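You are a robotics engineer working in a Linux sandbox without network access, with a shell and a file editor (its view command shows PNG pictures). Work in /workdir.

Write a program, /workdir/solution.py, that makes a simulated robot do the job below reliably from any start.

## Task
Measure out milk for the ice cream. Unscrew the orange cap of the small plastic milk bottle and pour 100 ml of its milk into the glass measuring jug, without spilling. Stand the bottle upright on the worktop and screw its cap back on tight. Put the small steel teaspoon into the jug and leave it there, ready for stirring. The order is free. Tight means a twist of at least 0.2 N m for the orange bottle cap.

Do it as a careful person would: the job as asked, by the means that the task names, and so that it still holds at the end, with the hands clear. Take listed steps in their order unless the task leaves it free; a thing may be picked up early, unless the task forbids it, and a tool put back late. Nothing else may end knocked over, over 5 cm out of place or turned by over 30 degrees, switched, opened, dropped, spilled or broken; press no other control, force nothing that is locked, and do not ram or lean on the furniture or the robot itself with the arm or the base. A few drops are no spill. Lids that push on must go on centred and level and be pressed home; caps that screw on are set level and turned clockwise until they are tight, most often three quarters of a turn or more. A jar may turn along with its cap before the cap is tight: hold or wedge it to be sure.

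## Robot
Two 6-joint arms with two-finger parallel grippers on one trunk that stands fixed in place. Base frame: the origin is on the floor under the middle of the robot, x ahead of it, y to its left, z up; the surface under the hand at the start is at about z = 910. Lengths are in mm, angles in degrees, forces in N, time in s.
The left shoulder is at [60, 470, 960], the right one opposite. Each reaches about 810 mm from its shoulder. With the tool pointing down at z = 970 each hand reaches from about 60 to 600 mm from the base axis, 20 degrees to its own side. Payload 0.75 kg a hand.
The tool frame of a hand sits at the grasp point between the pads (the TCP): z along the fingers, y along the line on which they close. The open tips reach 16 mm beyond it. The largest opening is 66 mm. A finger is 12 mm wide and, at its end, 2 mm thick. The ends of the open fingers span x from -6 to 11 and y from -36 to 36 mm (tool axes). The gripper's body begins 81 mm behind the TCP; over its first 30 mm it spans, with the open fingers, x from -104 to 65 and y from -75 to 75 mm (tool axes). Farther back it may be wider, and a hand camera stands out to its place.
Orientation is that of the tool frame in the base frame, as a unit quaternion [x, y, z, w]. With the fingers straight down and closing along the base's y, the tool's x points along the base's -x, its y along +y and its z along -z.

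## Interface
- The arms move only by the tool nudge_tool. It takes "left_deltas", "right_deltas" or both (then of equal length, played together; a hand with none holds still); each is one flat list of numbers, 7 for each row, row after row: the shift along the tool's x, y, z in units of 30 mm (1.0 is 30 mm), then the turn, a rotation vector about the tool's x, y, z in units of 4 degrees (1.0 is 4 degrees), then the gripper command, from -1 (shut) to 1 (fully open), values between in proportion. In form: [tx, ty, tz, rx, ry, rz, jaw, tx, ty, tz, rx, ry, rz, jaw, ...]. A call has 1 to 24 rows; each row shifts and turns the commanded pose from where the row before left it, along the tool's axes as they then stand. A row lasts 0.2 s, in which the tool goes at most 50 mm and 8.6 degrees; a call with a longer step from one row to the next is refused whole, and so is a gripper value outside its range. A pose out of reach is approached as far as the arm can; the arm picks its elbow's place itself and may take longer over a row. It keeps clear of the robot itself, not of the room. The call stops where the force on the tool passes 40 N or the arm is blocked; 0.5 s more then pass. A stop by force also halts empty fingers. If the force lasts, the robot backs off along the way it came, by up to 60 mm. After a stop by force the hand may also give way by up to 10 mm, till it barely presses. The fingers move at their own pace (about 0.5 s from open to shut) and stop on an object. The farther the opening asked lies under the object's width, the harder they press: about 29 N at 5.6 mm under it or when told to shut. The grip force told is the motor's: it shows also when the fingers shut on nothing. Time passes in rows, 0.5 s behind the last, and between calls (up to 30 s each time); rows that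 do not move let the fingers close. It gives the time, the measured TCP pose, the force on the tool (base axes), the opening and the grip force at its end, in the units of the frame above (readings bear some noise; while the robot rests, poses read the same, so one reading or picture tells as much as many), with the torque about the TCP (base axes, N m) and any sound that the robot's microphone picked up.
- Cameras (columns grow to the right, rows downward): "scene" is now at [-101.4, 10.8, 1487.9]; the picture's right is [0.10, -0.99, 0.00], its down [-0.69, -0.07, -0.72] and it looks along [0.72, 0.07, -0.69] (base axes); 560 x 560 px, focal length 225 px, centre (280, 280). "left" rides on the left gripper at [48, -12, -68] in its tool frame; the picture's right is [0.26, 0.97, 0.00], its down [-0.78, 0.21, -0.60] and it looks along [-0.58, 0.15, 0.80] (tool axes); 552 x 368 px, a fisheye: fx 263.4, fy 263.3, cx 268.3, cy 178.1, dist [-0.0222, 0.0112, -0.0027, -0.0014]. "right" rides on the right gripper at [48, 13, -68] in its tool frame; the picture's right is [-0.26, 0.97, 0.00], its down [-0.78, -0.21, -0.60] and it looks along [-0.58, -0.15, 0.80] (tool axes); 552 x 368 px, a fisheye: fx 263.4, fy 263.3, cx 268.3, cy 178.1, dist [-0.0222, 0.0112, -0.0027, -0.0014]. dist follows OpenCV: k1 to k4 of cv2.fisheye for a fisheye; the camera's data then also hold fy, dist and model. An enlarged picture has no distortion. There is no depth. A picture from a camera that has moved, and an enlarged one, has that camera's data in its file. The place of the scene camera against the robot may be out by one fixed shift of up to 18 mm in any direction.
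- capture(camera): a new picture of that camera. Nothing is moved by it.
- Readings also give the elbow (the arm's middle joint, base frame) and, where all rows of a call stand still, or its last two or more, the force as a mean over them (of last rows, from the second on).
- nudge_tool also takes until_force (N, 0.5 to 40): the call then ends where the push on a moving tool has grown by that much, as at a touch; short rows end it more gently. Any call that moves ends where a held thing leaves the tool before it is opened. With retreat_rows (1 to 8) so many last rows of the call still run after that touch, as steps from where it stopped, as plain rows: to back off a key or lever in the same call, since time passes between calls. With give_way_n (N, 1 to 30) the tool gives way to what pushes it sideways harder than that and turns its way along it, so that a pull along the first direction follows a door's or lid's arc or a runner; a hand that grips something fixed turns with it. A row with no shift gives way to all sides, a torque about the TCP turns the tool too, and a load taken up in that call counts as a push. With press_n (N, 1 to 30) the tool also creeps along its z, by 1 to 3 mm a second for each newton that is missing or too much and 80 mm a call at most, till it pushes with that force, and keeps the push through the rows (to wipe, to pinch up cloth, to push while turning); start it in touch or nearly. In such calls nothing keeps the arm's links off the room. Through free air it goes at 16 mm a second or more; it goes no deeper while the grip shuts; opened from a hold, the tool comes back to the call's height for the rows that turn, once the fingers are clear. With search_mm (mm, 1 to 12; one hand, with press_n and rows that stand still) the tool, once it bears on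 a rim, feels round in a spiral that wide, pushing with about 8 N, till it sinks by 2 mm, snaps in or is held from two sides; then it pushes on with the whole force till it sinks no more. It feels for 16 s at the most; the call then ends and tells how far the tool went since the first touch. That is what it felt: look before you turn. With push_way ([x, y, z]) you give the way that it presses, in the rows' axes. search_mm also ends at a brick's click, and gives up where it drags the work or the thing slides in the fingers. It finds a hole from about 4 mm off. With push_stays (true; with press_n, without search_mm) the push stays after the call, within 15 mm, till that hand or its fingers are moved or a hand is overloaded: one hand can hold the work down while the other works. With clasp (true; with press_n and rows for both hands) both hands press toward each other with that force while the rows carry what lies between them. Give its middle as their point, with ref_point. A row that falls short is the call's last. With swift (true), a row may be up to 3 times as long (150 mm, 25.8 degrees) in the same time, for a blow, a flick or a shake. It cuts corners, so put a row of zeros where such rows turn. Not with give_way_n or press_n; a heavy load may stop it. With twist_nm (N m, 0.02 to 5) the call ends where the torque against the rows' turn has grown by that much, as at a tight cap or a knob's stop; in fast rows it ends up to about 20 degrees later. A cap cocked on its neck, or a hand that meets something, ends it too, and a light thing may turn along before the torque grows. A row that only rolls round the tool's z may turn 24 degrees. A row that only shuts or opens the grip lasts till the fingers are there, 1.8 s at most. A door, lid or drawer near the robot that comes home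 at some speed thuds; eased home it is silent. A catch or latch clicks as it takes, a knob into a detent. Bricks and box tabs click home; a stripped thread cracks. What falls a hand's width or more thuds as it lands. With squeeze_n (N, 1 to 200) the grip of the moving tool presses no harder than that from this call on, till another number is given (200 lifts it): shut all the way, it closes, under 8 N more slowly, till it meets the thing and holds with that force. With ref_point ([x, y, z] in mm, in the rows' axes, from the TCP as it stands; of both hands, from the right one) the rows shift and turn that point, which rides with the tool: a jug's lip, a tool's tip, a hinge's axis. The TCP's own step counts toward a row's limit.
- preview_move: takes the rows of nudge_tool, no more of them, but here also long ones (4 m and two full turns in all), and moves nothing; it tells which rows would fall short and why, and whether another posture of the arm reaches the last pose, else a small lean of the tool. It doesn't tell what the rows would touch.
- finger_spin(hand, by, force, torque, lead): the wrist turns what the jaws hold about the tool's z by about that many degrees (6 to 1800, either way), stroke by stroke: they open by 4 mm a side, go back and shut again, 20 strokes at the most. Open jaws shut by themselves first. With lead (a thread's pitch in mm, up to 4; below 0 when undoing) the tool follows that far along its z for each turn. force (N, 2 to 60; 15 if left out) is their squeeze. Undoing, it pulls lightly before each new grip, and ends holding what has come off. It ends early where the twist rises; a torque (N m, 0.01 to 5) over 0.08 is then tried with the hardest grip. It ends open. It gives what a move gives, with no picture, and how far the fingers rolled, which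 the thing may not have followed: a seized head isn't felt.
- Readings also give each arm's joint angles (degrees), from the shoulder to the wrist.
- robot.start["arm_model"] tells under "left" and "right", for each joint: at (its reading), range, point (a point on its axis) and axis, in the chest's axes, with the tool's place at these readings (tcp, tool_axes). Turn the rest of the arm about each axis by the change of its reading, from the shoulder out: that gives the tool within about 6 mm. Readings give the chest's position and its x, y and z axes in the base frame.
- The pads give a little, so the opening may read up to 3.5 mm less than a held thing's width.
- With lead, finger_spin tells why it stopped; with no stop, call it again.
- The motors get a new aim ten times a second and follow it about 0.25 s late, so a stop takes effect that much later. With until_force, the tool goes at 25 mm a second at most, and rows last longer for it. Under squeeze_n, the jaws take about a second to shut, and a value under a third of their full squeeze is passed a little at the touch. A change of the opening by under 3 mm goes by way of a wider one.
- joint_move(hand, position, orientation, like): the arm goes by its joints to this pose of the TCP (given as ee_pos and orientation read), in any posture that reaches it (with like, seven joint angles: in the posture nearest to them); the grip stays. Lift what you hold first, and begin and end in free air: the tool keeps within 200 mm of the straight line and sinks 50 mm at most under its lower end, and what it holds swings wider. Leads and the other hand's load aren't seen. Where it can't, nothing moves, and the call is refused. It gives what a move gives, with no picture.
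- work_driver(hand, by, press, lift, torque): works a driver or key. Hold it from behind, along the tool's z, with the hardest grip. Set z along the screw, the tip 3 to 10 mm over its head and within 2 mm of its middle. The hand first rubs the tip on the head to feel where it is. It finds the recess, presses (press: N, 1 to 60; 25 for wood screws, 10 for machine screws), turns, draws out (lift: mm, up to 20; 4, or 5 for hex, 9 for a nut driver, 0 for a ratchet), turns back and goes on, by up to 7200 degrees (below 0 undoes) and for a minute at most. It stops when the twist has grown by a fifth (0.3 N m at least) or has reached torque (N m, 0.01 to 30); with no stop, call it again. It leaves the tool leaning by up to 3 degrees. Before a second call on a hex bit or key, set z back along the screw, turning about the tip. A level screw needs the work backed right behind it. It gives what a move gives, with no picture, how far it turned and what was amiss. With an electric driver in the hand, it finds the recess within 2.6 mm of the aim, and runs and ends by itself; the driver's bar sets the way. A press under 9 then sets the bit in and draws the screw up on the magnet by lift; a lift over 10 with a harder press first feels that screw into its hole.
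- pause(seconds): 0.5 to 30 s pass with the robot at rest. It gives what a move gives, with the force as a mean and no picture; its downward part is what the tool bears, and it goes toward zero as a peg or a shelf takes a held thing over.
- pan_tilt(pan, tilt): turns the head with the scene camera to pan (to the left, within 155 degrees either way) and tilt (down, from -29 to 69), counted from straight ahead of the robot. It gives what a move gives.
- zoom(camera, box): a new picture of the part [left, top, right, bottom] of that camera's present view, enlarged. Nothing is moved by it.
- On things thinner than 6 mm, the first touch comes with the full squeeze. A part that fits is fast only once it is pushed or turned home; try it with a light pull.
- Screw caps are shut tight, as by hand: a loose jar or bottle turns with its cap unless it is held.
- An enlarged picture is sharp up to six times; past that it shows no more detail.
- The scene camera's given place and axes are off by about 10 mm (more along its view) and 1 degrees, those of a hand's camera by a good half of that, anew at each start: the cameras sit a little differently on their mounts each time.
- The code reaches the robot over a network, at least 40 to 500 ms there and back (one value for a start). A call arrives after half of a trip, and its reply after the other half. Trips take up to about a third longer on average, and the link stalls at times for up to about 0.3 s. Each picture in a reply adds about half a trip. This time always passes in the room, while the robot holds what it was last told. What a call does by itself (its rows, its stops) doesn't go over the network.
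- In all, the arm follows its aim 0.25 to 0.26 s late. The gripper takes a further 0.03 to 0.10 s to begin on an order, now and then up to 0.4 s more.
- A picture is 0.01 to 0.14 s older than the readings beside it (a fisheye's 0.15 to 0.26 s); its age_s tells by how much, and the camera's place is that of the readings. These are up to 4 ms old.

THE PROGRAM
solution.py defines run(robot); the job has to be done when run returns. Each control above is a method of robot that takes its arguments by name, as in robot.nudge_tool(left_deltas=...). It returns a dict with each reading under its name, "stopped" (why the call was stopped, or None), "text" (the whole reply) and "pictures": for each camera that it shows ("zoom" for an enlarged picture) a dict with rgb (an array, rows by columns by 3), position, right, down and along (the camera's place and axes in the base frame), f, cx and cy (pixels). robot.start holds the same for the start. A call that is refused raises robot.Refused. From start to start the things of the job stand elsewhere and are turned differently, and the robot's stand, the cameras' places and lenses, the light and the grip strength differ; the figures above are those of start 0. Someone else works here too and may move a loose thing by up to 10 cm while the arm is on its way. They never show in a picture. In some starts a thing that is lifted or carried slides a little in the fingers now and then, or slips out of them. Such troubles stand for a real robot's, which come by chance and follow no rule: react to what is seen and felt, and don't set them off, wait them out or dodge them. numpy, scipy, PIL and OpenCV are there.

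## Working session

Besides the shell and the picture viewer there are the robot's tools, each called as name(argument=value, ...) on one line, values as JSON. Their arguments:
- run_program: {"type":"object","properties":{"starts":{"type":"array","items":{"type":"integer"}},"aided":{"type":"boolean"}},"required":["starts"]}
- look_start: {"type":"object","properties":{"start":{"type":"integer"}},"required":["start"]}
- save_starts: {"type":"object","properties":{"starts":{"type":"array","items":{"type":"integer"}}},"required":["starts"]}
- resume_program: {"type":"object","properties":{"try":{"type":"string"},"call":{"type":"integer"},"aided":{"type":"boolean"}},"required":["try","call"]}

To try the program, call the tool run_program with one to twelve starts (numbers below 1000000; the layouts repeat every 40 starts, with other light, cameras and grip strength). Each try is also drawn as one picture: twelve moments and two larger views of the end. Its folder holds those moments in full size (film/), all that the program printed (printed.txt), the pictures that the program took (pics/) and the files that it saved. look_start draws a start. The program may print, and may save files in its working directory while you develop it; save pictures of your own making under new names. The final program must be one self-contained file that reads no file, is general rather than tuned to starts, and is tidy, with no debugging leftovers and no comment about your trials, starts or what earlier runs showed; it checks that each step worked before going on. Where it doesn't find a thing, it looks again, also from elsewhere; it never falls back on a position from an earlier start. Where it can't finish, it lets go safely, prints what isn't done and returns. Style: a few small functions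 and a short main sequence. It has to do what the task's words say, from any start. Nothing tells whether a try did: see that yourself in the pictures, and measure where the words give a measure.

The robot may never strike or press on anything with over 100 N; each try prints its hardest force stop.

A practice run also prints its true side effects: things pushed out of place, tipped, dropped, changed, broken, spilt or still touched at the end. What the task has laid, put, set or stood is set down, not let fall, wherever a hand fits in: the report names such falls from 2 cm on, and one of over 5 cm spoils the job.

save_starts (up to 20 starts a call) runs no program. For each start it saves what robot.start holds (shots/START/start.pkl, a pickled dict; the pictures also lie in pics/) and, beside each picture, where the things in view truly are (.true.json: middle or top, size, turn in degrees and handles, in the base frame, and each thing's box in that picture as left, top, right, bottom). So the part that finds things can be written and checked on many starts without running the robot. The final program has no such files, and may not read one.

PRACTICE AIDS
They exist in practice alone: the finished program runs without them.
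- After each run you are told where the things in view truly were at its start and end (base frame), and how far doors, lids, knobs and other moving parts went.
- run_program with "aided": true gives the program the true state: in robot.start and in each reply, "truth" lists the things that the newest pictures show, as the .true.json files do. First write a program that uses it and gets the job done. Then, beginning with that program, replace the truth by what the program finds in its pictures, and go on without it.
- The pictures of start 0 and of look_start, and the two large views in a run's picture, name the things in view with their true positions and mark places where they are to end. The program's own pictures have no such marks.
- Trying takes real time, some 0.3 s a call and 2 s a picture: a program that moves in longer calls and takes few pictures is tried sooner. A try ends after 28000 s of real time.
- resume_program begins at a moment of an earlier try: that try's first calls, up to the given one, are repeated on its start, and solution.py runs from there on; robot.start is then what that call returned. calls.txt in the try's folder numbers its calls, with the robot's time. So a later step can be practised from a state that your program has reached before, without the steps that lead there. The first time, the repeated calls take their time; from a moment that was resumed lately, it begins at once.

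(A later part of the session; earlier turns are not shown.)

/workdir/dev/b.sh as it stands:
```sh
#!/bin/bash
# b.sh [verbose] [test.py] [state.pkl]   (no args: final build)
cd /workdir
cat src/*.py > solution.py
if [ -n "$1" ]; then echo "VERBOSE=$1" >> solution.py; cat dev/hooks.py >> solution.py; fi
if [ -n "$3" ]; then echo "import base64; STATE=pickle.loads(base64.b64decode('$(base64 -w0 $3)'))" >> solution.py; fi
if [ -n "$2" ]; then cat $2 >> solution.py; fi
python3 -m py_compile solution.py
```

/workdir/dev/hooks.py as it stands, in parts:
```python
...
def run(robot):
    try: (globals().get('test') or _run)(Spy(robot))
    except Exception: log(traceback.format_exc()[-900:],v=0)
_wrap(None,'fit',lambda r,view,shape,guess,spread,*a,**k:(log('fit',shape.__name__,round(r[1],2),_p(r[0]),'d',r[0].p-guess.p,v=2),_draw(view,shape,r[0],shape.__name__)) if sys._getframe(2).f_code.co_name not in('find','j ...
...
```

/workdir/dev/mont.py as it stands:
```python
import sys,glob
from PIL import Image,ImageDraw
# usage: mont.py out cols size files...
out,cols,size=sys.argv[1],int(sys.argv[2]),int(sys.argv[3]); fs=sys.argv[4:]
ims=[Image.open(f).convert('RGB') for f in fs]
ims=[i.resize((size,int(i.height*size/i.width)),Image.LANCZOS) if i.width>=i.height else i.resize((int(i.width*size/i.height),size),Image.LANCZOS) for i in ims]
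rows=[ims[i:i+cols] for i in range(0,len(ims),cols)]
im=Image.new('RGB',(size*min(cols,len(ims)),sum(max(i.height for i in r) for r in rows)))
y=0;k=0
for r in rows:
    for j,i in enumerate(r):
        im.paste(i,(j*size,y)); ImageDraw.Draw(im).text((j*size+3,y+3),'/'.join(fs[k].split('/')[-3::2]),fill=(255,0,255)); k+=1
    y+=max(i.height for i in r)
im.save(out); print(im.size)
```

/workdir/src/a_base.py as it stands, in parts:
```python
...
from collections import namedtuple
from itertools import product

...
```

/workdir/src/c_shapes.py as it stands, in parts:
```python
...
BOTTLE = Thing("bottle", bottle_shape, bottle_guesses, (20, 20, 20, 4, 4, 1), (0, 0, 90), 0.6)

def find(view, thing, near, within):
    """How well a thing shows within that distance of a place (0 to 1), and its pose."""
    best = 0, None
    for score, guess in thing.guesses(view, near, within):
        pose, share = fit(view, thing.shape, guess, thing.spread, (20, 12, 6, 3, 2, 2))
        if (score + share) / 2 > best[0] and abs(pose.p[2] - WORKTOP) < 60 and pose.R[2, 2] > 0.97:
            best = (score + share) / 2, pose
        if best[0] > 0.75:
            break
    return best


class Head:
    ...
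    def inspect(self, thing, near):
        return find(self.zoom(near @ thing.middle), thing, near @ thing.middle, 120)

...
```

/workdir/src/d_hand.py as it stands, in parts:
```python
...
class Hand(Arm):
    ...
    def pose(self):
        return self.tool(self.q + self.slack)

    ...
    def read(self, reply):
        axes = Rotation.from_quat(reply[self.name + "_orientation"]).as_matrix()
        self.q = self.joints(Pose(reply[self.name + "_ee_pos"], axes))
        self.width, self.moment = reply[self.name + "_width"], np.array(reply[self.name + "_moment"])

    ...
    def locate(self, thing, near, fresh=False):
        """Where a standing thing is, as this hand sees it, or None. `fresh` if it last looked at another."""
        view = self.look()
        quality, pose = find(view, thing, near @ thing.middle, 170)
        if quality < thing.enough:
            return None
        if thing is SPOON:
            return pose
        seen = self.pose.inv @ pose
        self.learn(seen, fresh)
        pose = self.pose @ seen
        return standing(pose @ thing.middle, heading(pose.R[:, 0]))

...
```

View /tmp/m.png

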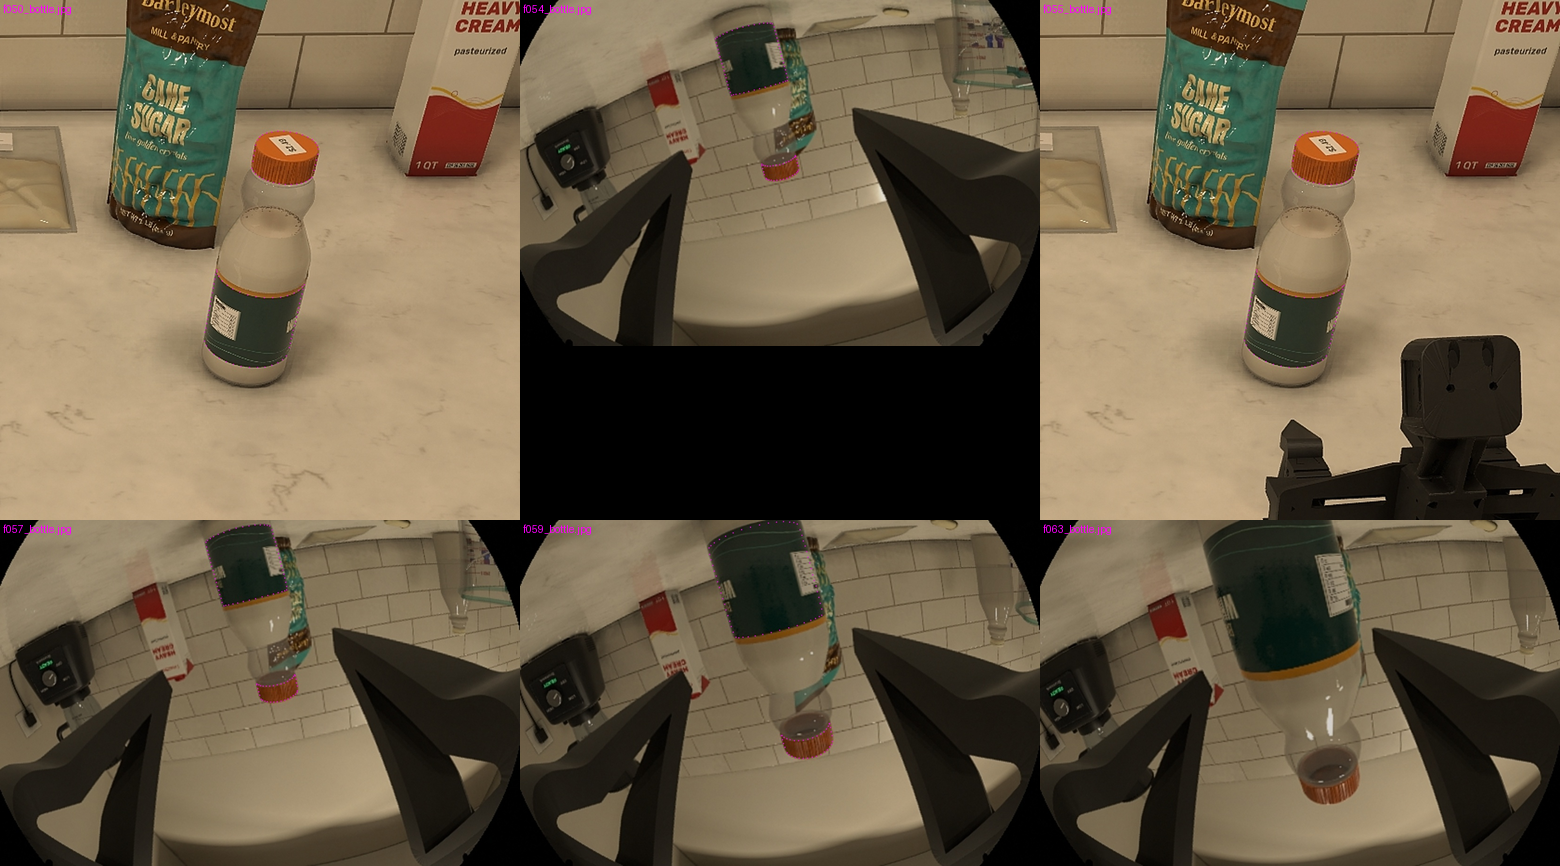

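```bash
cd /workdir; python3 - <<'E'
p='src/c_shapes.py'; s=open(p).read()
s=s.replace('''def find(view, thing, near, within):
    """How well a thing shows within that distance of a place (0 to 1), and its pose."""
    best = 0, None
    for score, guess in thing.guesses(view, near, within):
''','''def find(view, thing, near, within):
    """How well a thing shows within that distance of the pose where it is expected (0 to 1), and its pose."""
    best = 0, None
    for score, guess in chain([(0.7, near)] * (thing is BOTTLE), thing.guesses(view, near @ thing.middle, within)):
''')
s=s.replace("thing, near @ thing.middle, 120)","thing, near, 120)")
open(p,'w').write(s)
p='src/d_hand.py'; s=open(p).read()
s=s.replace("find(view, thing, near @ thing.middle, 170)","find(view, thing, near, 170)")
open(p,'w').write(s)
p='src/a_base.py'; s=open(p).read()
s=s.replace("from itertools import product","from itertools import chain, product")
open(p,'w').write(s)
E
sed -i 's/log(traceback.format_exc()\[-900:\],v=0)/log(traceback.format_exc(),v=9); log(traceback.format_exc()[-300:],v=0)/' dev/hooks.py
dev/b.sh 0 dev/u2.py
```

```text
(no output)
```

run_program(starts=[0,26,39], aided=true)

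```text
start 0: the program ran to its end; ended at 199 s after 133 calls; force stops 0; side effects: small milk is still touched; picture: runs/029_start0/film.png
truly, at the start (base frame, mm): small milk bottle middle [647.0, -234.0, 1000.0], turned -5.0 degrees; glass measuring jug middle [625.0, 109.0, 968.0], turned -84.0 degrees; quartz worktop top [630.0, -40.0, 910.0], turned -90.0 degrees; teaspoon middle [464.0, 175.0, 917.0], turned -118.0 degrees; steel pot middle [661.0, 466.0, 1000.0], turned -64.0 degrees; orange bottle cap middle [647.0, -234.0, 1085.0], turned -5.0 degrees; top left drawer unit drawer middle [472.0, 622.0, 779.0], slid to 0.0 (shut 0.0, open 475.0)
truly, at the end (base frame, mm): small milk bottle middle [379.0, -181.0, 1000.0], turned 19.0 degrees; glass measuring jug middle [623.0, 109.0, 968.0], turned -86.0 degrees; quartz worktop top [630.0, -40.0, 910.0], turned -90.0 degrees; teaspoon middle [626.0, 79.0, 957.0], turned 119.0 degrees; orange bottle cap middle [363.0, -231.0, 930.0], turned -68.0 degrees; latex finger cot middle [766.0, 1.0, 916.0], turned -28.0 degrees
truly, parts that move: top left drawer unit drawer slides from 0 (shut) to 475 (open) mm: 0 at the start, 0 to 0 on the way, 0 at the end
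  150 place [ 380. -170.  910.] left
  193 fitting [ 1.4 -3.7  5.7] aspoon:[626.0, 79.0, 957.0],119.0,37 ng jug:[623.0, 109.0, 968.0],-86.0,0 bottle:[379.0, -181.0, 1000.0],19.0,0 le cap:[355.0, -190.0, 1128.0],-39.0,4
  199 STOPPED stopped in row 16 (right hand): the held thing left the tool; the commanded pose is now the measured one
  199 300, -470 * self.side, WORKTOP + 250], pointing(0, 90)))
    ~~~~~~~~~~~^^^^^^^^^^^^^^^^^^^^^^^^^^^^^^^^^^^^^^^^^^^^^^^^^^^^^^^^^^^^^^^
  File "solution.py", line 560, in travel
    raise Failed(f"the {self.name} hand was stopped on its way")
<run_path>.Failed: the right hand was stopped on its way

start 26: the program ran to its end; ended at 240 s after 148 calls; force stops 0; side effects: small milk is still touched; picture: runs/029_start26/film.png
truly, at the start (base frame, mm): small milk bottle middle [414.0, -201.0, 1000.0], turned -76.0 degrees; glass measuring jug middle [580.0, -64.0, 968.0], turned 11.0 degrees; quartz worktop top [630.0, -40.0, 910.0], turned -90.0 degrees; teaspoon middle [377.0, 169.0, 917.0], turned -104.0 degrees; orange bottle cap middle [414.0, -201.0, 1085.0], turned -76.0 degrees; steel pot middle [661.0, 466.0, 1000.0], turned -64.0 degrees; black pot trivet middle [620.0, 550.0, 919.0], turned -90.0 degrees; top left drawer unit drawer middle [472.0, 622.0, 779.0], slid to 0.0 (shut 0.0, open 475.0)
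truly, at the end (base frame, mm): small milk bottle middle [404.0, 178.0, 1000.0], turned -42.0 degrees; glass measuring jug middle [580.0, -64.0, 968.0], turned 12.0 degrees; quartz worktop top [630.0, -40.0, 910.0], turned -90.0 degrees; teaspoon middle [607.0, -54.0, 958.0], turned -115.0 degrees; orange bottle cap middle [404.0, 178.0, 1085.0], turned -42.0 degrees; short whisk middle [720.0, 328.0, 937.0], turned 2.0 degrees; latex finger cot middle [766.0, 1.0, 916.0], turned -28.0 degrees; steel pot middle [661.0, 466.0, 1000.0], turned -64.0 degrees; black pot trivet middle [620.0, 550.0, 919.0], turned -90.0 degrees
truly, parts that move: top left drawer unit drawer slides from 0 (shut) to 475 (open) mm: 0 at the start, 0 to 0 on the way, 0 at the end; left base cupboard door turns from 0 (shut) to 108 (open) degrees: 0 at the start, 0 to 0 on the way, 0 at the end
  229 place [380. 170. 910.] right
  239 ~~^^^^^^^^^^^^
  File "solution.py", line 1133, in test
    fitting=unscrew(scene,helper); log('fitting',fitting.cap.p-fitting.bottle.p,_tr(*_TN.values()),v=0)
  File "solution.py", line 996, in unscrew
    raise Failed("the hand did not see the cap")
<run_path>.Failed: the hand did not see the cap

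start 39: the program ran to its end; ended at 264 s after 211 calls; force stops 7, the hardest at 40 N; side effects: none; picture: runs/029_start39/film.png
truly, at the start (base frame, mm): small milk bottle middle [597.0, -42.0, 1000.0], turned -43.0 degrees; glass measuring jug middle [566.0, 149.0, 968.0], turned -89.0 degrees; quartz worktop top [630.0, 60.0, 910.0], turned -90.0 degrees; teaspoon middle [424.0, 124.0, 917.0], turned 101.0 degrees; steel pot middle [661.0, 566.0, 1000.0], turned -64.0 degrees; top right drawer unit drawer middle [472.0, -606.0, 779.0], slid to 0.0 (shut 0.0, open 475.0)
truly, at the end (base frame, mm): small milk bottle middle [584.0, -45.0, 1000.0], turned -66.0 degrees; glass measuring jug middle [562.0, 151.0, 968.0], turned -90.0 degrees; quartz worktop top [630.0, 60.0, 910.0], turned -90.0 degrees; teaspoon middle [558.0, 118.0, 957.0], turned 120.0 degrees; orange bottle cap middle [584.0, -45.0, 1085.0], turned -66.0 degrees; latex finger cot middle [766.0, 101.0, 916.0], turned -28.0 degrees; sealed sugar pouch middle [843.0, -103.0, 1033.0], turned -132.0 degrees; top right drawer unit drawer middle [472.0, -606.0, 779.0], slid to 0.0 (shut 0.0, open 475.0)
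truly, parts that move: top right drawer unit drawer slides from 0 (shut) to 475 (open) mm: 0 at the start, 0 to 0 on the way, 0 at the end
Trying again, as the teaspoon was not in the fingers.
  137 STOPPED stopped in row 8 (left hand): the force on the tool passed its limit at 40 N (the readings are from after the 
  139 STOPPED stopped in row 3 (left hand): the force on the tool passed its limit at 40 N (the readings are from after the 
  140 STOPPED stopped in row 3 (left hand): the force on the tool passed its limit at 40 N (the readings are from after the 
Trying again, as the bottle slid in the fingers.
  177 STOPPED stopped in row 8 (left hand): the force on the tool passed its limit at 40 N (the readings are from after the 
  179 STOPPED stopped in row 3 (left hand): the force on the tool passed its limit at 40 N (the readings are from after the 
Trying again, as the bottle slid in the fingers.
  216 STOPPED stopped in row 8 (left hand): the force on the tool passed its limit at 40 N (the readings are from after the 
Trying again, as the bottle slid in the fingers.
  253 STOPPED stopped in row 7 (left hand): the force on the tool passed its limit at 40 N (the readings are from after the 
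  263 tion.py", line 709, in retry
    return step(*arguments)
  File "solution.py", line 936, in fetch_bottle
    carry_bottle(hand)
    ~~~~~~~~~~~~^^^^^^
  File "solution.py", line 924, in carry_bottle
    raise Failed("the bottle slid in the fingers")
<run_path>.Failed: the bottle slid in the fingers
```

```bash
cd /workdir; tail -75 runs/029_start0/log.txt | grep -v slack | cut -c1-215 | head -62; tail -5 runs/029_start0/calls.txt | cut -c1-300
```

```text
 132.1#91 l p=[ 267.3  -60.5 1011.7] dp=[ 2.2  1.2 -1.6] dR=[ 0.1 -0.4  0.3] q=[  82   20  104 -110   45  127] F=[1.7, -2.6, 4.6] M=[0.11, 0.27, -0.25] w=66.0
 132.1#92 find bottle 0.77 [ 388.3 -196.9  927.2] r[-2.9  0.3  0. ] bottle:[382.0, -181.0, 1000.0],14.0,0
 133.9#93 l p=[ 262.5  -81.3 1011.9] dp=[-0.4 -0.2 -1.5] dR=[ 0.   0.1 -0. ] q=[  82   22   99 -109   44  127] F=[-2.0, 14.9, 2.1] M=[-0.09, -0.24, 0.2] w=66.0
 133.9#94 find bottle 0.77 [ 386.7 -190.6  909.3] r[-0.1 -0.1  0. ] bottle:[382.0, -181.0, 1000.0],14.0,0
 136.0#95 l p=[ 312.7 -126.1  998.7] dp=[-0.7 -0.5 -0.1] dR=[-0.2 -0.  -0.3] q=[  77   32   85 -109   38  124] F=[-5.2, 16.5, 1.1] M=[-0.05, -0.25, 0.25] w=66.0
 136.0#96 find bottle 0.77 [ 384.4 -187.8  908.3] r[ 0.2  0.3 -0. ] bottle:[382.0, -181.0, 1000.0],14.0,0
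 137.8#97 l p=[ 340.3 -148.3  989.4] dp=[-0.8 -0.7 -1.1] dR=[-0.1  0.1 -0.3] q=[  75   39   76 -107   35  120] F=[-7.2, 17.4, 2.1] M=[-0.06, -0.21, 0.22] w=66.0
 138.8#98 l p=[ 341.5 -148.1  988.7] dp=[ 0.4 -0.5 -1.8] dR=[ 0.4  0.1 -0. ] q=[  75   39   75 -106   35  118] F=[-4.3, 16.3, 2.1] M=[0.02, 0.07, -0.33] w=66.0
 139.7#99 l p=[ 342.7 -147.5  990.2] dp=[ 1.6  0.1 -0.2] dR=[ 0.  -0.3  0.4] q=[  75   39   75 -107   35  119] F=[1.0, -1.3, 3.3] M=[0.09, 0.25, -0.26] w=66.0
 139.7#100 find bottle 0.78 [ 384.1 -186.1  909.2] r[0.3 0.4 0.1] bottle:[382.0, -181.0, 1000.0],14.0,0
 141.2#101 l p=[ 355.6 -161.2  986.7] dp=[-0.1 -1.1  0.4] dR=[ 0.   0.2 -0. ] q=[  73   42   70 -104   33  115] F=[-7.0, 19.2, 2.2] M=[-0.01, -0.2, 0.24] w=66.0
 142.2#102 l p=[ 356.6 -160.5  985.9] dp=[ 1.  -0.4 -0.5] dR=[ 0.1 -0.1  0.2] q=[  73   42   70 -104   34  116] F=[2.5, -8.3, 1.8] M=[0.02, 0.22, -0.28] w=66.0
 143.1#103 l p=[ 356.1 -159.8  983.7] dp=[ 0.5  0.3 -2.6] dR=[ 0.2 -0.   0.1] q=[  73   42   70 -105   34  116] F=[2.0, -9.6, 0.4] M=[-0.04, -0.09, 0.32] w=66.0
 143.1#104 find bottle 0.75 [ 384.9 -184.4  911.4] r[0.5 0.4 0.2] bottle:[382.0, -181.0, 1000.0],14.0,0
 144.6#105 l p=[ 361.9 -164.2  985. ] dp=[-0.6 -0.8  0.3] dR=[ 0.1 -0.1  0.2] q=[  73   43   68 -103   33  114] F=[-6.5, 19.1, 2.8] M=[-0.04, -0.23, 0.27] w=66.0
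 145.6#106 l p=[ 361.8 -163.8  980.9] dp=[-0.8 -0.3 -3.7] dR=[ 0.2  0.2 -0.2] q=[  73   43   68 -104   32  115] F=[2.2, -10.8, -0.6] M=[-0.08, -0.07, 0.31] w=66.0
 146.6#107 l p=[ 362.9 -163.9  984. ] dp=[ 0.3 -0.4 -0.7] dR=[ 0.1  0.1 -0.1] q=[  73   43   68 -104   32  114] F=[-3.3, 9.8, -2.3] M=[0.04, 0.1, -0.37] w=66.0
 148.2#108 l p=[ 386.5 -185.7  977. ] dp=[-1.  -0.1 -0.6] dR=[-0.1  0.1 -0.1] q=[ 71  50  56 -97  30 106] F=[-8.6, 21.7, 4.0] M=[0.01, -0.14, 0.31] w=66.0
 149.9#109 l grip -1 59.3
 149.9#110 fit held_bottle_shape 0.66 [ 384.4 -183.7  908.3] r[  0.2   0.4 -41.5] d [-2.3  2.4 -2.7]
 149.9#110 l seat True 59.3 (array([ 2.8, -0.2, 68.9]), array([-0.3, -0.4,  0. ])) bottle:[382.0, -181.0, 1000.0],14.0,0
 149.9#110 place [ 380. -170.  910.] left
 154.4#111 r p=[ 388.7 -261.3 1159.1] dp=[ 2.4 -0.1 -0.9] dR=[-0.5 -0.2 -0.1] q=[ 33  10  57   0 114 -46] F=[-14.7, -10.0, -14.1] M=[0.19, -0.25, -0.03] w=66.1
 155.4#112 r p=[ 386.8 -259.4 1143.9] dp=[ 0.5  1.9 -3.1] dR=[0.  0.5 0.2] q=[ 33   9  62   1 111 -46] F=[16.7, 10.6, 11.7] M=[-0.26, 0.24, -0.07] w=66.1
 155.4#113 find bottle 0.63 [ 386.2 -183.7  903.6] r[-0.8  1.7  0.1] bottle:[382.0, -181.0, 1000.0],14.0,0
 160.3#114 r p=[ 330.8 -182.2 1146.4] dp=[-0.2 -0.6 -0.6] dR=[-0.1  0.1 -0. ] q=[ 47  11  60   1 113  47] F=[-8.6, -10.3, -6.9] M=[-0.14, 0.08, -0.01] w=66.1
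 160.3#115 find bottle 0.6 [ 402.4 -195.9  908.8] r[-3.5 -0.6 -0.1] bottle:[383.0, -181.0, 1000.0],14.0,0
 165.7#116 r p=[ 401.2 -165.9 1136.7] dp=[ 0.1  0.4 -0.3] dR=[-0.2 -0.   0. ] q=[ 42  27  37  -1 122 161] F=[-13.4, -11.1, -9.0] M=[-0.1, 0.21, 0.02] w=66.1
 167.0#117 r p=[ 401.9 -165.2 1117.4] dp=[ 0.8  1.1 -2.6] dR=[ 0.1  0.3 -0.1] q=[ 41  24  46   0 116 161] F=[19.6, 18.1, 13.4] M=[-0.3, 0.19, -0.02] w=66.1
 167.8#118 r p=[ 401.  -166.8 1118.9] dp=[-0.1 -0.5 -1.1] dR=[ 0.1  0.2 -0.3] q=[ 41  24  46   0 116 161] F=[18.0, 16.4, 11.8] M=[0.15, 0.01, 0.08] w=66.1
 169.6#119 r p=[ 401.7 -166.5 1090.4] dp=[ 0.6 -0.2 -1.6] dR=[-0.   0.2  0. ] q=[ 41  21  56  -1 109 161] F=[17.1, 16.1, 9.4] M=[-0.15, 0.27, -0.03] w=66.1
 170.4#120 r p=[ 401.5 -166.8 1090.5] dp=[ 0.4 -0.5 -1.5] dR=[-0.1  0.2 -0.2] q=[ 41  21  56  -1 109 161] F=[18.5, 15.9, 9.5] M=[-0.13, 0.33, 0.07] w=66.1
 171.9#121 r grip -1 38.5
 171.9#122 fit cap_shape 0.34 [ 396.7 -169.8  913.7] r[ 0.  -0.   1.6] d [-4.3 -3.5  1.7]
 171.9#122 r capseat 38.5 [-5.4  0.5  2.6] le cap:[383.0, -182.0, 1085.0],14.0,0 bottle:[383.0, -182.0, 1000.0],14.0,0
 187.7#125 r p=[ 401.  -167.2 1096.4] dp=[-0.6  0.2  1.2] dR=[ 0.2 -0.2 -0.1] q=[  41   21   55    0  109 -159] F=[-6.1, -5.3, -2.5] M=[0.02, 0.07, -0.01] w=36.4
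 189.1#126 r p=[ 400.7 -167.2 1103.8] dp=[-0.3  0.  -0.7] dR=[-0.2  0.2  0.1] q=[  41   22   52    0  111 -159] F=[-14.4, -13.8, -12.7] M=[0.23, -0.28, 0.02] w=36.4
 190.4#127 r p=[ 399.9 -167.7 1121.1] dp=[-1.2 -0.5 -0.4] dR=[-0.2  0.2  0.2] q=[  41   23   46    0  116 -159] F=[-16.0, -14.6, -13.2] M=[0.2, -0.3, 0.04] w=36.4
 191.7#128 r p=[ 376.5 -175.9 1134.9] dp=[-1.1  0.7  0.6] dR=[ 0.1 -0.  -0.2] q=[  43   18   52    0  115 -157] F=[17.0, 14.7, 12.7] M=[-0.21, 0.28, 0.05] w=36.0
 192.6#129 r p=[ 376.6 -176.2 1134.8] dp=[-1.   0.4  0.5] dR=[ 0.1 -0.  -0.3] q=[  43   18   52    0  115 -157] F=[14.2, 12.7, 8.2] M=[-0.13, 0.23, -0.02] w=35.9
 192.6#130 fit cap_shape 0.71 [ 367.1 -179.1  957.3] r[  0.4  -0.2 -38.8] d [-5.5 -1.3 -3.3]
 192.6#130 r capseat 35.9 [-11.   -0.2   2.4] le cap:[355.0, -190.0, 1128.0],-39.0,4 bottle:[379.0, -181.0, 1000.0],19.0,0
 192.6#131 fit neck_shape 0.6 [ 390.1 -166.8  913.3] r[ 0. -0. -0.] d [ 0.7 -0.7  3.3]
 192.6#131 fitting [ 1.4 -3.7  5.7] aspoon:[626.0, 79.0, 957.0],119.0,37 ng jug:[623.0, 109.0, 968.0],-86.0,0 bottle:[379.0, -181.0, 1000.0],19.0,0 le cap:[355.0, -190.0, 1128.0],-39.0,4
 195.3#132 r p=[ 377.9 -176.4 1159.8] dp=[ 0.2  0.2 -0.2] dR=[ 0.  -0.1  0.3] q=[  42   21   41    0  122 -158] F=[-16.6, -15.0, -15.7] M=[0.22, -0.19, 0.01] w=35.9
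 199.2#133 STOPPED stopped in row 16 (right hand): the held thing left the tool; the commanded pose is now the measured one
 199.2#133 TEXT ['heard: thud, thud']
 199.2#133 r p=[ 377.7 -333.2 1184. ] dp=[0. 0. 0.] dR=[0. 0. 0.] q=[ 23   1  65   0 118 -85] F=[-11.4, -5.6, -11.3] M=[0.1, -0.07, 0.01] w=0.1
 199.2#133 Traceback (most recent call last):
  File "solution.py", line 1120, in run
    try: (globals().get('test') or _run)(Spy(robot))
         ~~~~~~~~~~~~~~~~~~~~~~~~~~~~~~~^^^^^^^^^^^^
  File "solution.py", line 1134, in test
    helper.park()
    ~~~~~~~~~~~^^
  File "solution.py", line 631, in park
    self.travel(Pose([300, -470 * self.side, WORKTOP + 250], pointing(0, 90)))
    ~~~~~~~~~~~^^^^^^^^^^^^^^^^^^^^^^^^^^^^^^^^^^^^^^^^^^^^^^^^^^^^^^^^^^^^^^^
  File "solution.py", line 560, in travel
    raise Failed(f"the {self.name} hand was stopped on its way")
<run_path>.Failed: the right hand was stopped on its way

129 192.6 s nudge_tool
130 193.1 s capture
131 193.5 s zoom
132 195.3 s nudge_tool
133 199.2 s nudge_tool
```

View /workdir/runs/029_start0/film.png

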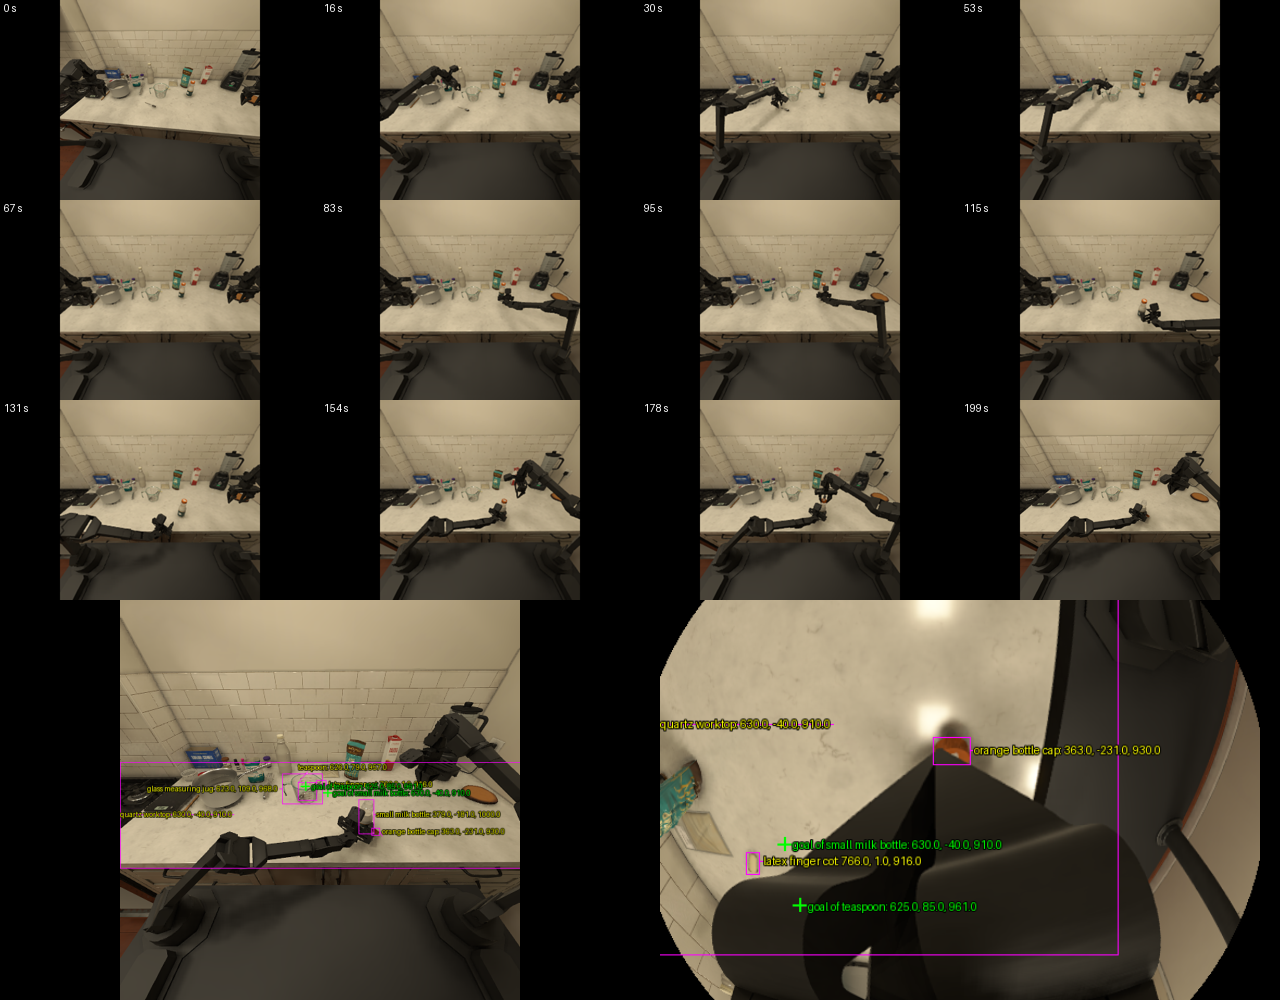

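```bash
cd /workdir; tail -22 runs/029_start26/log.txt | grep -E "find|slack|seat" | cut -c1-200; grep -E "^ *1(55|60)\.[34]" runs/029_start0/log.txt | grep slack;  python3 dev/mont.py /tmp/m.png 3 552 runs/029_start0/f113_bottle.jpg runs/029_start0/f115_bottle.jpg runs/029_start0/f122_cap*.jpg runs/029_start0/f130_cap*.jpg runs/029_start0/f131*.jpg $(ls runs/029_start26/f*_bottle.jpg | tail -1)
```

```text
 234.1#146 find bottle 0.61 [389.3 192.1 909.4] r[ 3.4  7.4 -0.1] bottle:[404.0, 178.0, 1000.0],-42.0,0
 234.1#146 l slack [-0.7  1.1 -1.2 -0.3 -5.7 -0.2] [433.8 164.4]
 239.3#148 find bottle 0.59 [455.6 159.6 904.9] r[-0.8 -4.6 -0.2] bottle:[404.0, 178.0, 1000.0],-42.0,0
 155.4#113 r slack [-0.3 -0.  -0.6 -1.4 -2.5 -0.6] [ 396.  -180.7]
 160.3#115 r slack [ 0.2  0.5 -1.6  0.7 -4.3 -1.1] [ 400.5 -166. ]
(1656, 920)
```

View /tmp/m.png

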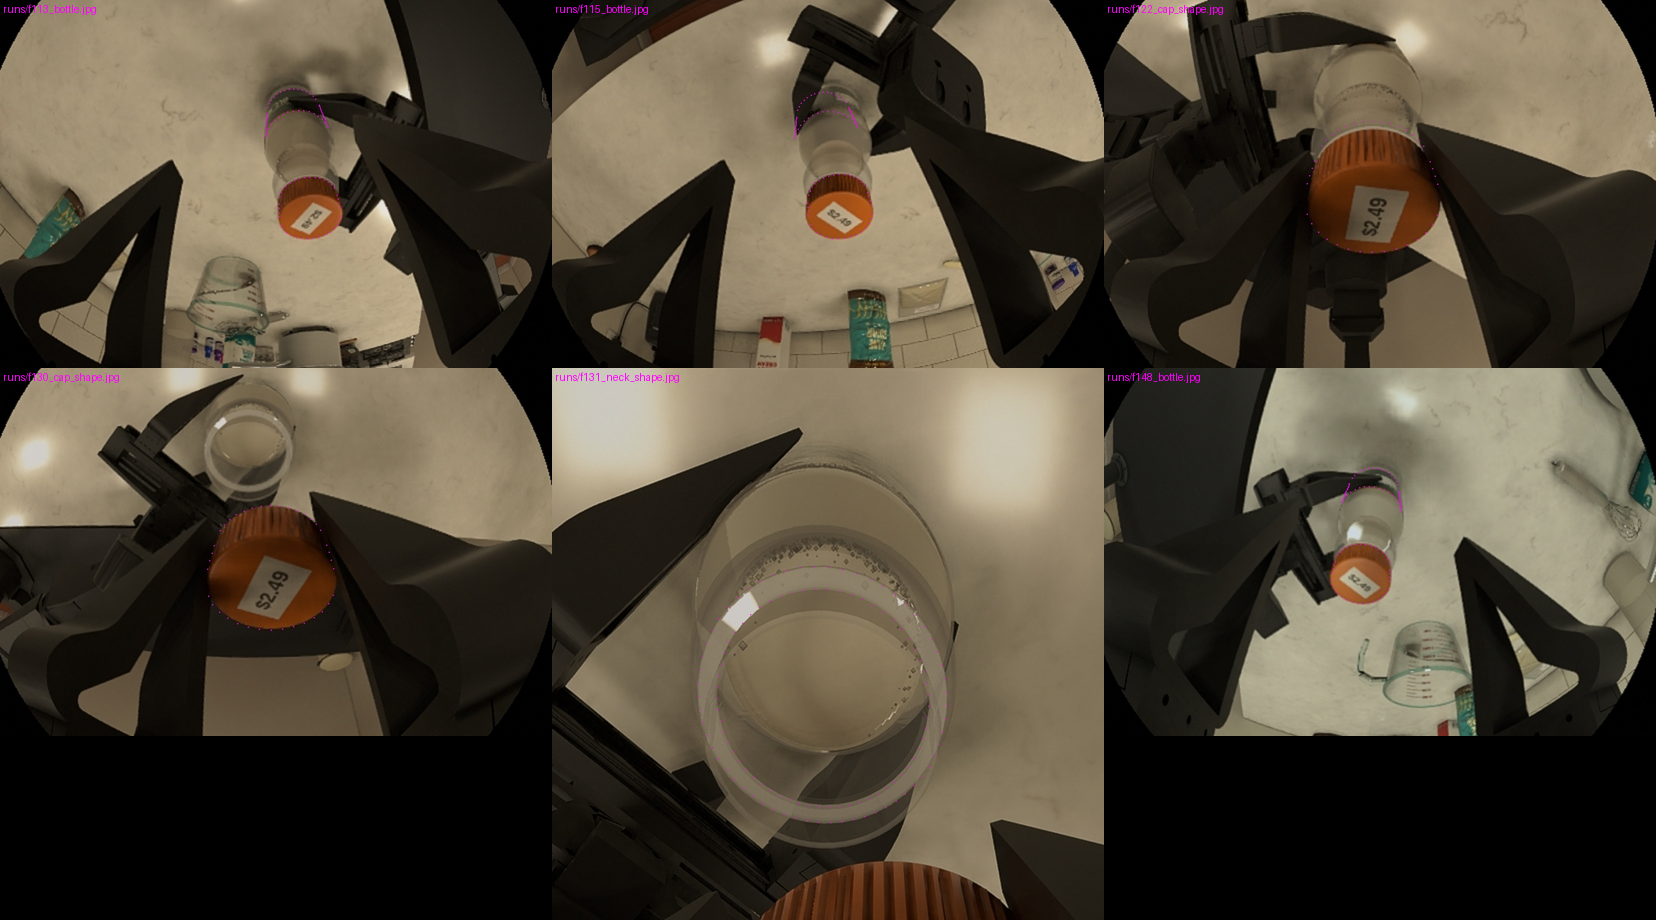

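```bash
cd /workdir; grep -v slack runs/029_start39/log.txt | awk '$1+0>128 && $1+0<146' | cut -c1-215; grep -v slack runs/029_start39/log.txt | awk '$1+0>24 && $1+0<50' | cut -c1-215;  grep -h " seat " runs/029_start*/log.txt | cut -c1-170
```

```text
 128.2#90 l p=[564.7 -33.1 984.4] dp=[-0.7 -0.7 -0.3] dR=[-0.2 -0.  -0.6] q=[ 56  52  52 -85  44 100] F=[11.5, -18.4, -7.1] M=[0.02, -0.05, -0.01] w=65.5
 129.9#91 l p=[598.1 -38.3 977. ] dp=[-0.2 -0.5 -0.6] dR=[ 0.1  0.2 -0.2] q=[ 54  60  36 -78  43  89] F=[-15.8, 21.3, 2.2] M=[0.08, -0.03, 0.22] w=65.5
 131.4#92 l grip -1 58.8
 131.4#93 fit held_bottle_shape 0.46 [596.5 -37.7 913.1] r[ 0.   2.5 -9.7] d [-2.8  1.6 -0.9]
 131.4#93 l seat True 58.8 (array([ 0.2, -1.3, 63.5]), array([ 0. , -2.9,  0. ])) bottle:[597.0, -43.0, 1000.0],-43.0,0
 133.9#94 l p=[599.5 -38.9 997.8] dp=[ 0.3  0.4 -8.8] dR=[0.2 0.9 0.4] q=[ 54  60  32 -73  44  83] F=[0.9, -0.8, -9.6] M=[-0.01, -0.06, -0.14] w=58.8
 133.9#95 fit held_bottle_shape 0.47 [596.3 -37.3 934.3] r[ 0.2  2.9 -9.3] d [ 0.5 -0.2 -1. ]
 133.9#95 l seat True 58.8 (array([ 0.2, -1.1, 63.5]), array([-0. , -2.4,  0. ])) bottle:[598.0, -43.0, 1021.0],-43.0,1
 137.1#96 STOPPED stopped in row 8 (left hand): the force on the tool passed its limit at 40 N (the readings are from after the 
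 137.1#96 l p=[ 596.7  -35.7 1039.6] dp=[0. 0. 0.] dR=[0. 0. 0.] q=[ 54  59  25 -63  47  68] F=[-11.8, 18.8, -4.4] M=[-0.01, -0.08, -0.02] w=58.8
 137.1#97 fit held_bottle_shape 0.45 [592.4 -30.7 976.5] r[ 2.9  4.2 -9.7] d [ 0.4  0.4 -0.9]
 137.1#97 l seat True 58.8 (array([ 0.2, -1.4, 63.4]), array([-0.2, -2. ,  0. ])) bottle:[594.0, -41.0, 1063.0],-44.0,4
 139.2#98 STOPPED stopped in row 3 (left hand): the force on the tool passed its limit at 40 N (the readings are from after the 
 139.2#98 l p=[ 597.5  -38.  1004.8] dp=[0. 0. 0.] dR=[0. 0. 0.] q=[ 54  60  30 -69  45  76] F=[-14.9, 22.0, -3.2] M=[-0.02, -0.18, -0.26] w=58.8
 140.5#99 STOPPED stopped in row 3 (left hand): the force on the tool passed its limit at 40 N (the readings are from after the 
 140.5#99 l p=[597.2 -37.7 983.4] dp=[0. 0. 0.] dR=[0. 0. 0.] q=[ 54  60  34 -74  44  85] F=[-17.0, 23.3, -0.8] M=[-0.03, -0.14, -0.28] w=58.8
 141.3#100 l p=[597.8 -38.5 976.8] dp=[ 0.4  0.5 -4.6] dR=[ 0.3  0.5 -0.2] q=[ 54  60  37 -81  43  92] F=[4.2, -6.1, 0.7] M=[-0.02, 0.12, 0.36] w=59.0
 142.2#101 l p=[597.9 -38.7 976.7] dp=[ 0.5  0.2 -0.7] dR=[ 0.3  0.1 -0.3] q=[ 54  61  37 -82  43  93] F=[3.3, -3.4, -1.4] M=[-0.13, 0.11, -0.35] w=58.6
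 143.1#102 l p=[597.9 -38.7 976.7] dp=[0.5 0.3 3.2] dR=[ 0.1 -0.  -0.2] q=[ 54  61  37 -82  43  93] F=[9.3, -11.3, 0.0] M=[-0.13, 0.22, -0.26] w=58.6
 144.0#103 l p=[597.9 -38.5 976.5] dp=[0.5 0.4 7.1] dR=[-0.2 -0.5 -0.1] q=[ 54  61  37 -83  43  94] F=[11.5, -15.6, 0.9] M=[-0.06, 0.2, 0.21] w=58.6
 144.9#104 l p=[597.7 -38.7 976.6] dp=[-0.2 -0.2  0.1] dR=[ 0.  -0.3 -0.3] q=[ 54  60  38 -84  43  95] F=[16.0, -23.8, -1.4] M=[-0.01, 0.21, 0.39] w=58.6
 144.9#104 l touch True [0.3 0.2 3.2]
  26.9#23 r p=[417.   71.1 954.7] dp=[ 1.6 -2.7 -3.1] dR=[-0.4 -0.1 -0. ] q=[ 56  45  46   1  62 -42] F=[-16.5, -26.1, -6.2] M=[0.37, -0.2, 0.0] w=66.0
  26.9#24 find teaspoon 0.71 [435.8  66.7 908.6] r[  0.5  -0.4 101.2] aspoon:[424.0, 124.0, 917.0],101.0,0
  30.3#25 r p=[425.1  99.6 936.7] dp=[ 0.6  0.5 -1.3] dR=[0.2 0.1 0.2] q=[ 56  57  26   2  69 -43] F=[-18.1, -28.3, -5.0] M=[0.27, -0.29, -0.03] w=43.3
  31.3#26 r p=[426.1  99.  935.8] dp=[ 1.6 -0.1  1.7] dR=[ 0.1 -0.3  0.1] q=[ 56  56  28   1  68 -43] F=[16.9, 23.1, 6.7] M=[-0.31, 0.39, 0.07] w=43.3
  32.2#27 r p=[426.3  99.2 935.9] dp=[1.8 0.1 5.8] dR=[ 0.3 -0.4  0. ] q=[ 56  56  28   1  68 -43] F=[16.6, 23.7, 9.9] M=[-0.47, 0.5, 0.14] w=43.1
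  33.1#28 r p=[426.4  99.2 935.9] dp=[ 0.1 -0.  -0. ] dR=[ 0.  -0.1 -0.1] q=[ 56  56  29   1  68 -43] F=[13.5, 20.9, 3.7] M=[-0.28, 0.32, -0.02] w=43.2
  33.1#28 r touch True [ 1.9  0.1 11.8]
  34.6#29 r grip -1 0.0
  36.3#30 r p=[422.8  92.  963.1] dp=[  1.5   1.1 -12.3] dR=[-0.6  0.3 -0.2] q=[ 56  54  26   1  72 -42] F=[20.2, 30.8, 3.8] M=[-0.11, -0.02, 0.0] w=0.0
  37.8#31 r p=[423.4  97.5 940.6] dp=[-1.1 -1.6  2.6] dR=[-0.2 -0.1  0.2] q=[ 57  56  28   1  69 -43] F=[-9.4, -15.1, -0.6] M=[-0.3, 0.06, 0.01] w=0.0
  38.6#32 r p=[423.7  99.7 934.6] dp=[-0.8  0.6  0.5] dR=[-0.1  0.2  0.2] q=[ 57  57  27   2  69 -43] F=[0.4, 1.3, 5.9] M=[-0.39, 0.15, 0.01] w=0.0
  39.5#33 r p=[423.9 100.6 934.3] dp=[-0.6  1.5  4.3] dR=[0.3 0.1 0.2] q=[ 57  56  28   2  68 -43] F=[1.8, 3.4, -5.8] M=[0.29, -0.12, 0.0] w=0.0
  40.4#34 r p=[424.  100.6 934.3] dp=[-0.5  1.5  8.3] dR=[ 0.4 -0.1  0.2] q=[ 57  56  29   2  68 -43] F=[22.2, 32.6, 3.6] M=[-0.36, 0.3, 0.02] w=0.0
  41.3#35 r p=[423.8 100.3 934.6] dp=[-0.2 -0.3  0.3] dR=[-0.1  0.1  0. ] q=[ 57  56  28   2  68 -43] F=[-1.5, -2.8, -7.8] M=[0.41, -0.19, 0.05] w=0.0
  41.3#35 r touch True [-0.7  1.2 10.6]
  42.8#36 r grip 0.3 43.0
  44.1#37 r p=[413.4  81.5 968.4] dp=[-1.2  1.5  4.8] dR=[ 0.5 -0.3  0.2] q=[ 56  47  40   2  66 -43] F=[13.4, 20.7, -0.2] M=[0.17, -0.21, -0.08] w=43.0
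  46.8#38 r p=[ 371.5   12.4 1153.5] dp=[ 0.9 -1.7  4.8] dR=[ 0.5 -0.7 -0.2] q=[ 56  35  25   1  92 -42] F=[9.1, 11.6, 2.8] M=[0.33, -0.17, 0.05] w=65.9
  94.2#71 r seat True 58.0 (array([-0.3,  1. , 57.6]), array([-0.6,  6.7,  0. ])) bottle:[646.0, -235.0, 1000.0],-4.0,0
  96.6#73 r seat True 58.0 (array([-0.2,  1.1, 57.7]), array([-0.7,  7.3,  0. ])) bottle:[646.0, -234.0, 1018.0],-3.0,1
  99.7#75 r seat True 58.0 (array([-0.3,  1. , 57.5]), array([-0.9,  7.8,  0. ])) bottle:[647.0, -236.0, 1143.0],-4.0,1
 104.4#77 r seat True 57.4 (array([ 0.2,  1.1, 56.6]), array([-0.9,  9.7,  0. ])) bottle:[388.0, -180.0, 1140.0],14.0,5
 149.9#110 l seat True 59.3 (array([ 2.8, -0.2, 68.9]), array([-0.3, -0.4,  0. ])) bottle:[382.0, -181.0, 1000.0],14.0,0
 159.9#101 r seat True 58.8 (array([ 2.6, -0.1, 68.7]), array([ 0.3, -0.6, -0. ])) bottle:[414.0, -201.0, 1000.0],-76.0,0
 162.7#103 r seat True 58.7 (array([ 2.7, -0. , 68.7]), array([ 0.2, -0. , -0. ])) bottle:[414.0, -201.0, 1021.0],-76.0,1
 166.1#105 r seat True 58.7 (array([ 2.7, -0.2, 68.7]), array([ 0.4, -0.2, -0. ])) bottle:[414.0, -202.0, 1139.0],-76.0,1
 172.0#107 r seat True 58.8 (array([ 2.7, -0.1, 68.8]), array([ 0.2, -0.2, -0. ])) bottle:[399.0, 170.0, 1153.0],-52.0,2
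 182.7#115 r seat False 60.6 (array([-0.7, -0.6, 97.4]), array([ 1. , -2.5, -0.2])) bottle:[403.0, 178.0, 1000.0],-42.0,0
 228.9#143 r seat True 58.9 (array([ 3.2, -0. , 68.2]), array([ 0.5, -0.1, -0.1])) bottle:[404.0, 178.0, 1000.0],-42.0,0
 131.4#93 l seat True 58.8 (array([ 0.2, -1.3, 63.5]), array([ 0. , -2.9,  0. ])) bottle:[597.0, -43.0, 1000.0],-43.0,0
 133.9#95 l seat True 58.8 (array([ 0.2, -1.1, 63.5]), array([-0. , -2.4,  0. ])) bottle:[598.0, -43.0, 1021.0],-43.0,1
 137.1#97 l seat True 58.8 (array([ 0.2, -1.4, 63.4]), array([-0.2, -2. ,  0. ])) bottle:[594.0, -41.0, 1063.0],-44.0,4
 171.1#130 l seat True 58.7 (array([ 0.3, -1.4, 63.1]), array([ 0.5, -2.5, -0. ])) bottle:[597.0, -43.0, 1000.0],-44.0,0
 173.6#132 l seat True 58.7 (array([ 0.3, -1.3, 63.3]), array([ 0.3, -2.3,  0. ])) bottle:[597.0, -43.0, 1020.0],-43.0,1
 176.6#134 l seat True 58.7 (array([ 0.4, -1.3, 63.3]), array([ 0.4, -2.6, -0. ])) bottle:[594.0, -39.0, 1063.0],-43.0,3
 209.2#165 l seat True 59.5 (array([ 1.9, -0.4, 67.5]), array([-0.4, -0.1,  0.1])) bottle:[593.0, -44.0, 1000.0],-43.0,0
 211.8#167 l seat True 59.5 (array([ 2. , -0.4, 67.5]), array([-0.7,  0.5,  0.1])) bottle:[594.0, -44.0, 1014.0],-43.0,1
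 215.5#169 l seat True 59.5 (array([ 1.9, -0.3, 67.6]), array([-0.6,  0.5,  0.1])) bottle:[592.0, -43.0, 1046.0],-43.0,7
 247.4#200 l seat True 58.6 (array([ 0.9, -1.2, 61.9]), array([-0.,  3.,  0.])) bottle:[594.0, -45.0, 1000.0],-46.0,0
 250.3#202 l seat True 58.6 (array([ 0.8, -1.2, 61.8]), array([-0. ,  3.4,  0. ])) bottle:[595.0, -45.0, 1026.0],-46.0,0
 253.0#204 l seat True 58.6 (array([ 0.9, -1.1, 62. ]), array([-1. ,  2.5,  0. ])) bottle:[593.0, -45.0, 1047.0],-46.0,3
```

```bash
cd /workdir; python3 dev/mont.py /tmp/m.png 3 552 runs/029_start0/f071_held*.jpg runs/029_start0/f110_held*.jpg runs/029_start26/f115_held*.jpg runs/029_start39/f093_held*.jpg runs/029_start39/f200_held*.jpg runs/029_start26/f101_held*.jpg; grep -E "#11[0-6] " runs/029_start26/log.txt | cut -c1-200
```

```text
(1656, 736)
 177.6#110 r p=[377.3 204.1 985.2] dp=[ 0.1 -1.  -1.6] dR=[-0.2  0.1  0.1] q=[ 72  52  51 -98  31  96] F=[1.8, 3.9, 1.9] M=[0.0, 0.17, 0.39] w=58.8
 178.6#111 r p=[377.9 206.2 989.8] dp=[0.7 1.2 7.1] dR=[ 0.8 -0.3 -0. ] q=[ 73  53  50 -98  31  97] F=[-8.1, -25.0, -1.3] M=[-0.02, -0.07, 0.25] w=58.8
 179.6#112 r p=[377.9 207.  992.4] dp=[0.  0.8 2.6] dR=[ 0.7 -0.2 -0. ] q=[ 73  53  49 -99  31  98] F=[-8.1, -19.8, -1.3] M=[0.0, 0.12, 0.13] w=58.8
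 179.6#112 r touch True [ 0.7  2.  13.6]
 181.1#113 r grip 1 65.7
 182.7#114 r grip -1 60.6
 182.7#115 fit held_bottle_shape 0.71 [379.6 207.5 901.4] r[-0.3  0.4 42.9] d [-0.2  0.2  0.4]
 182.7#115 r seat False 60.6 (array([-0.7, -0.6, 97.4]), array([ 1. , -2.5, -0.2])) bottle:[403.0, 178.0, 1000.0],-42.0,0
 185.3#116 r grip 1 65.9
```

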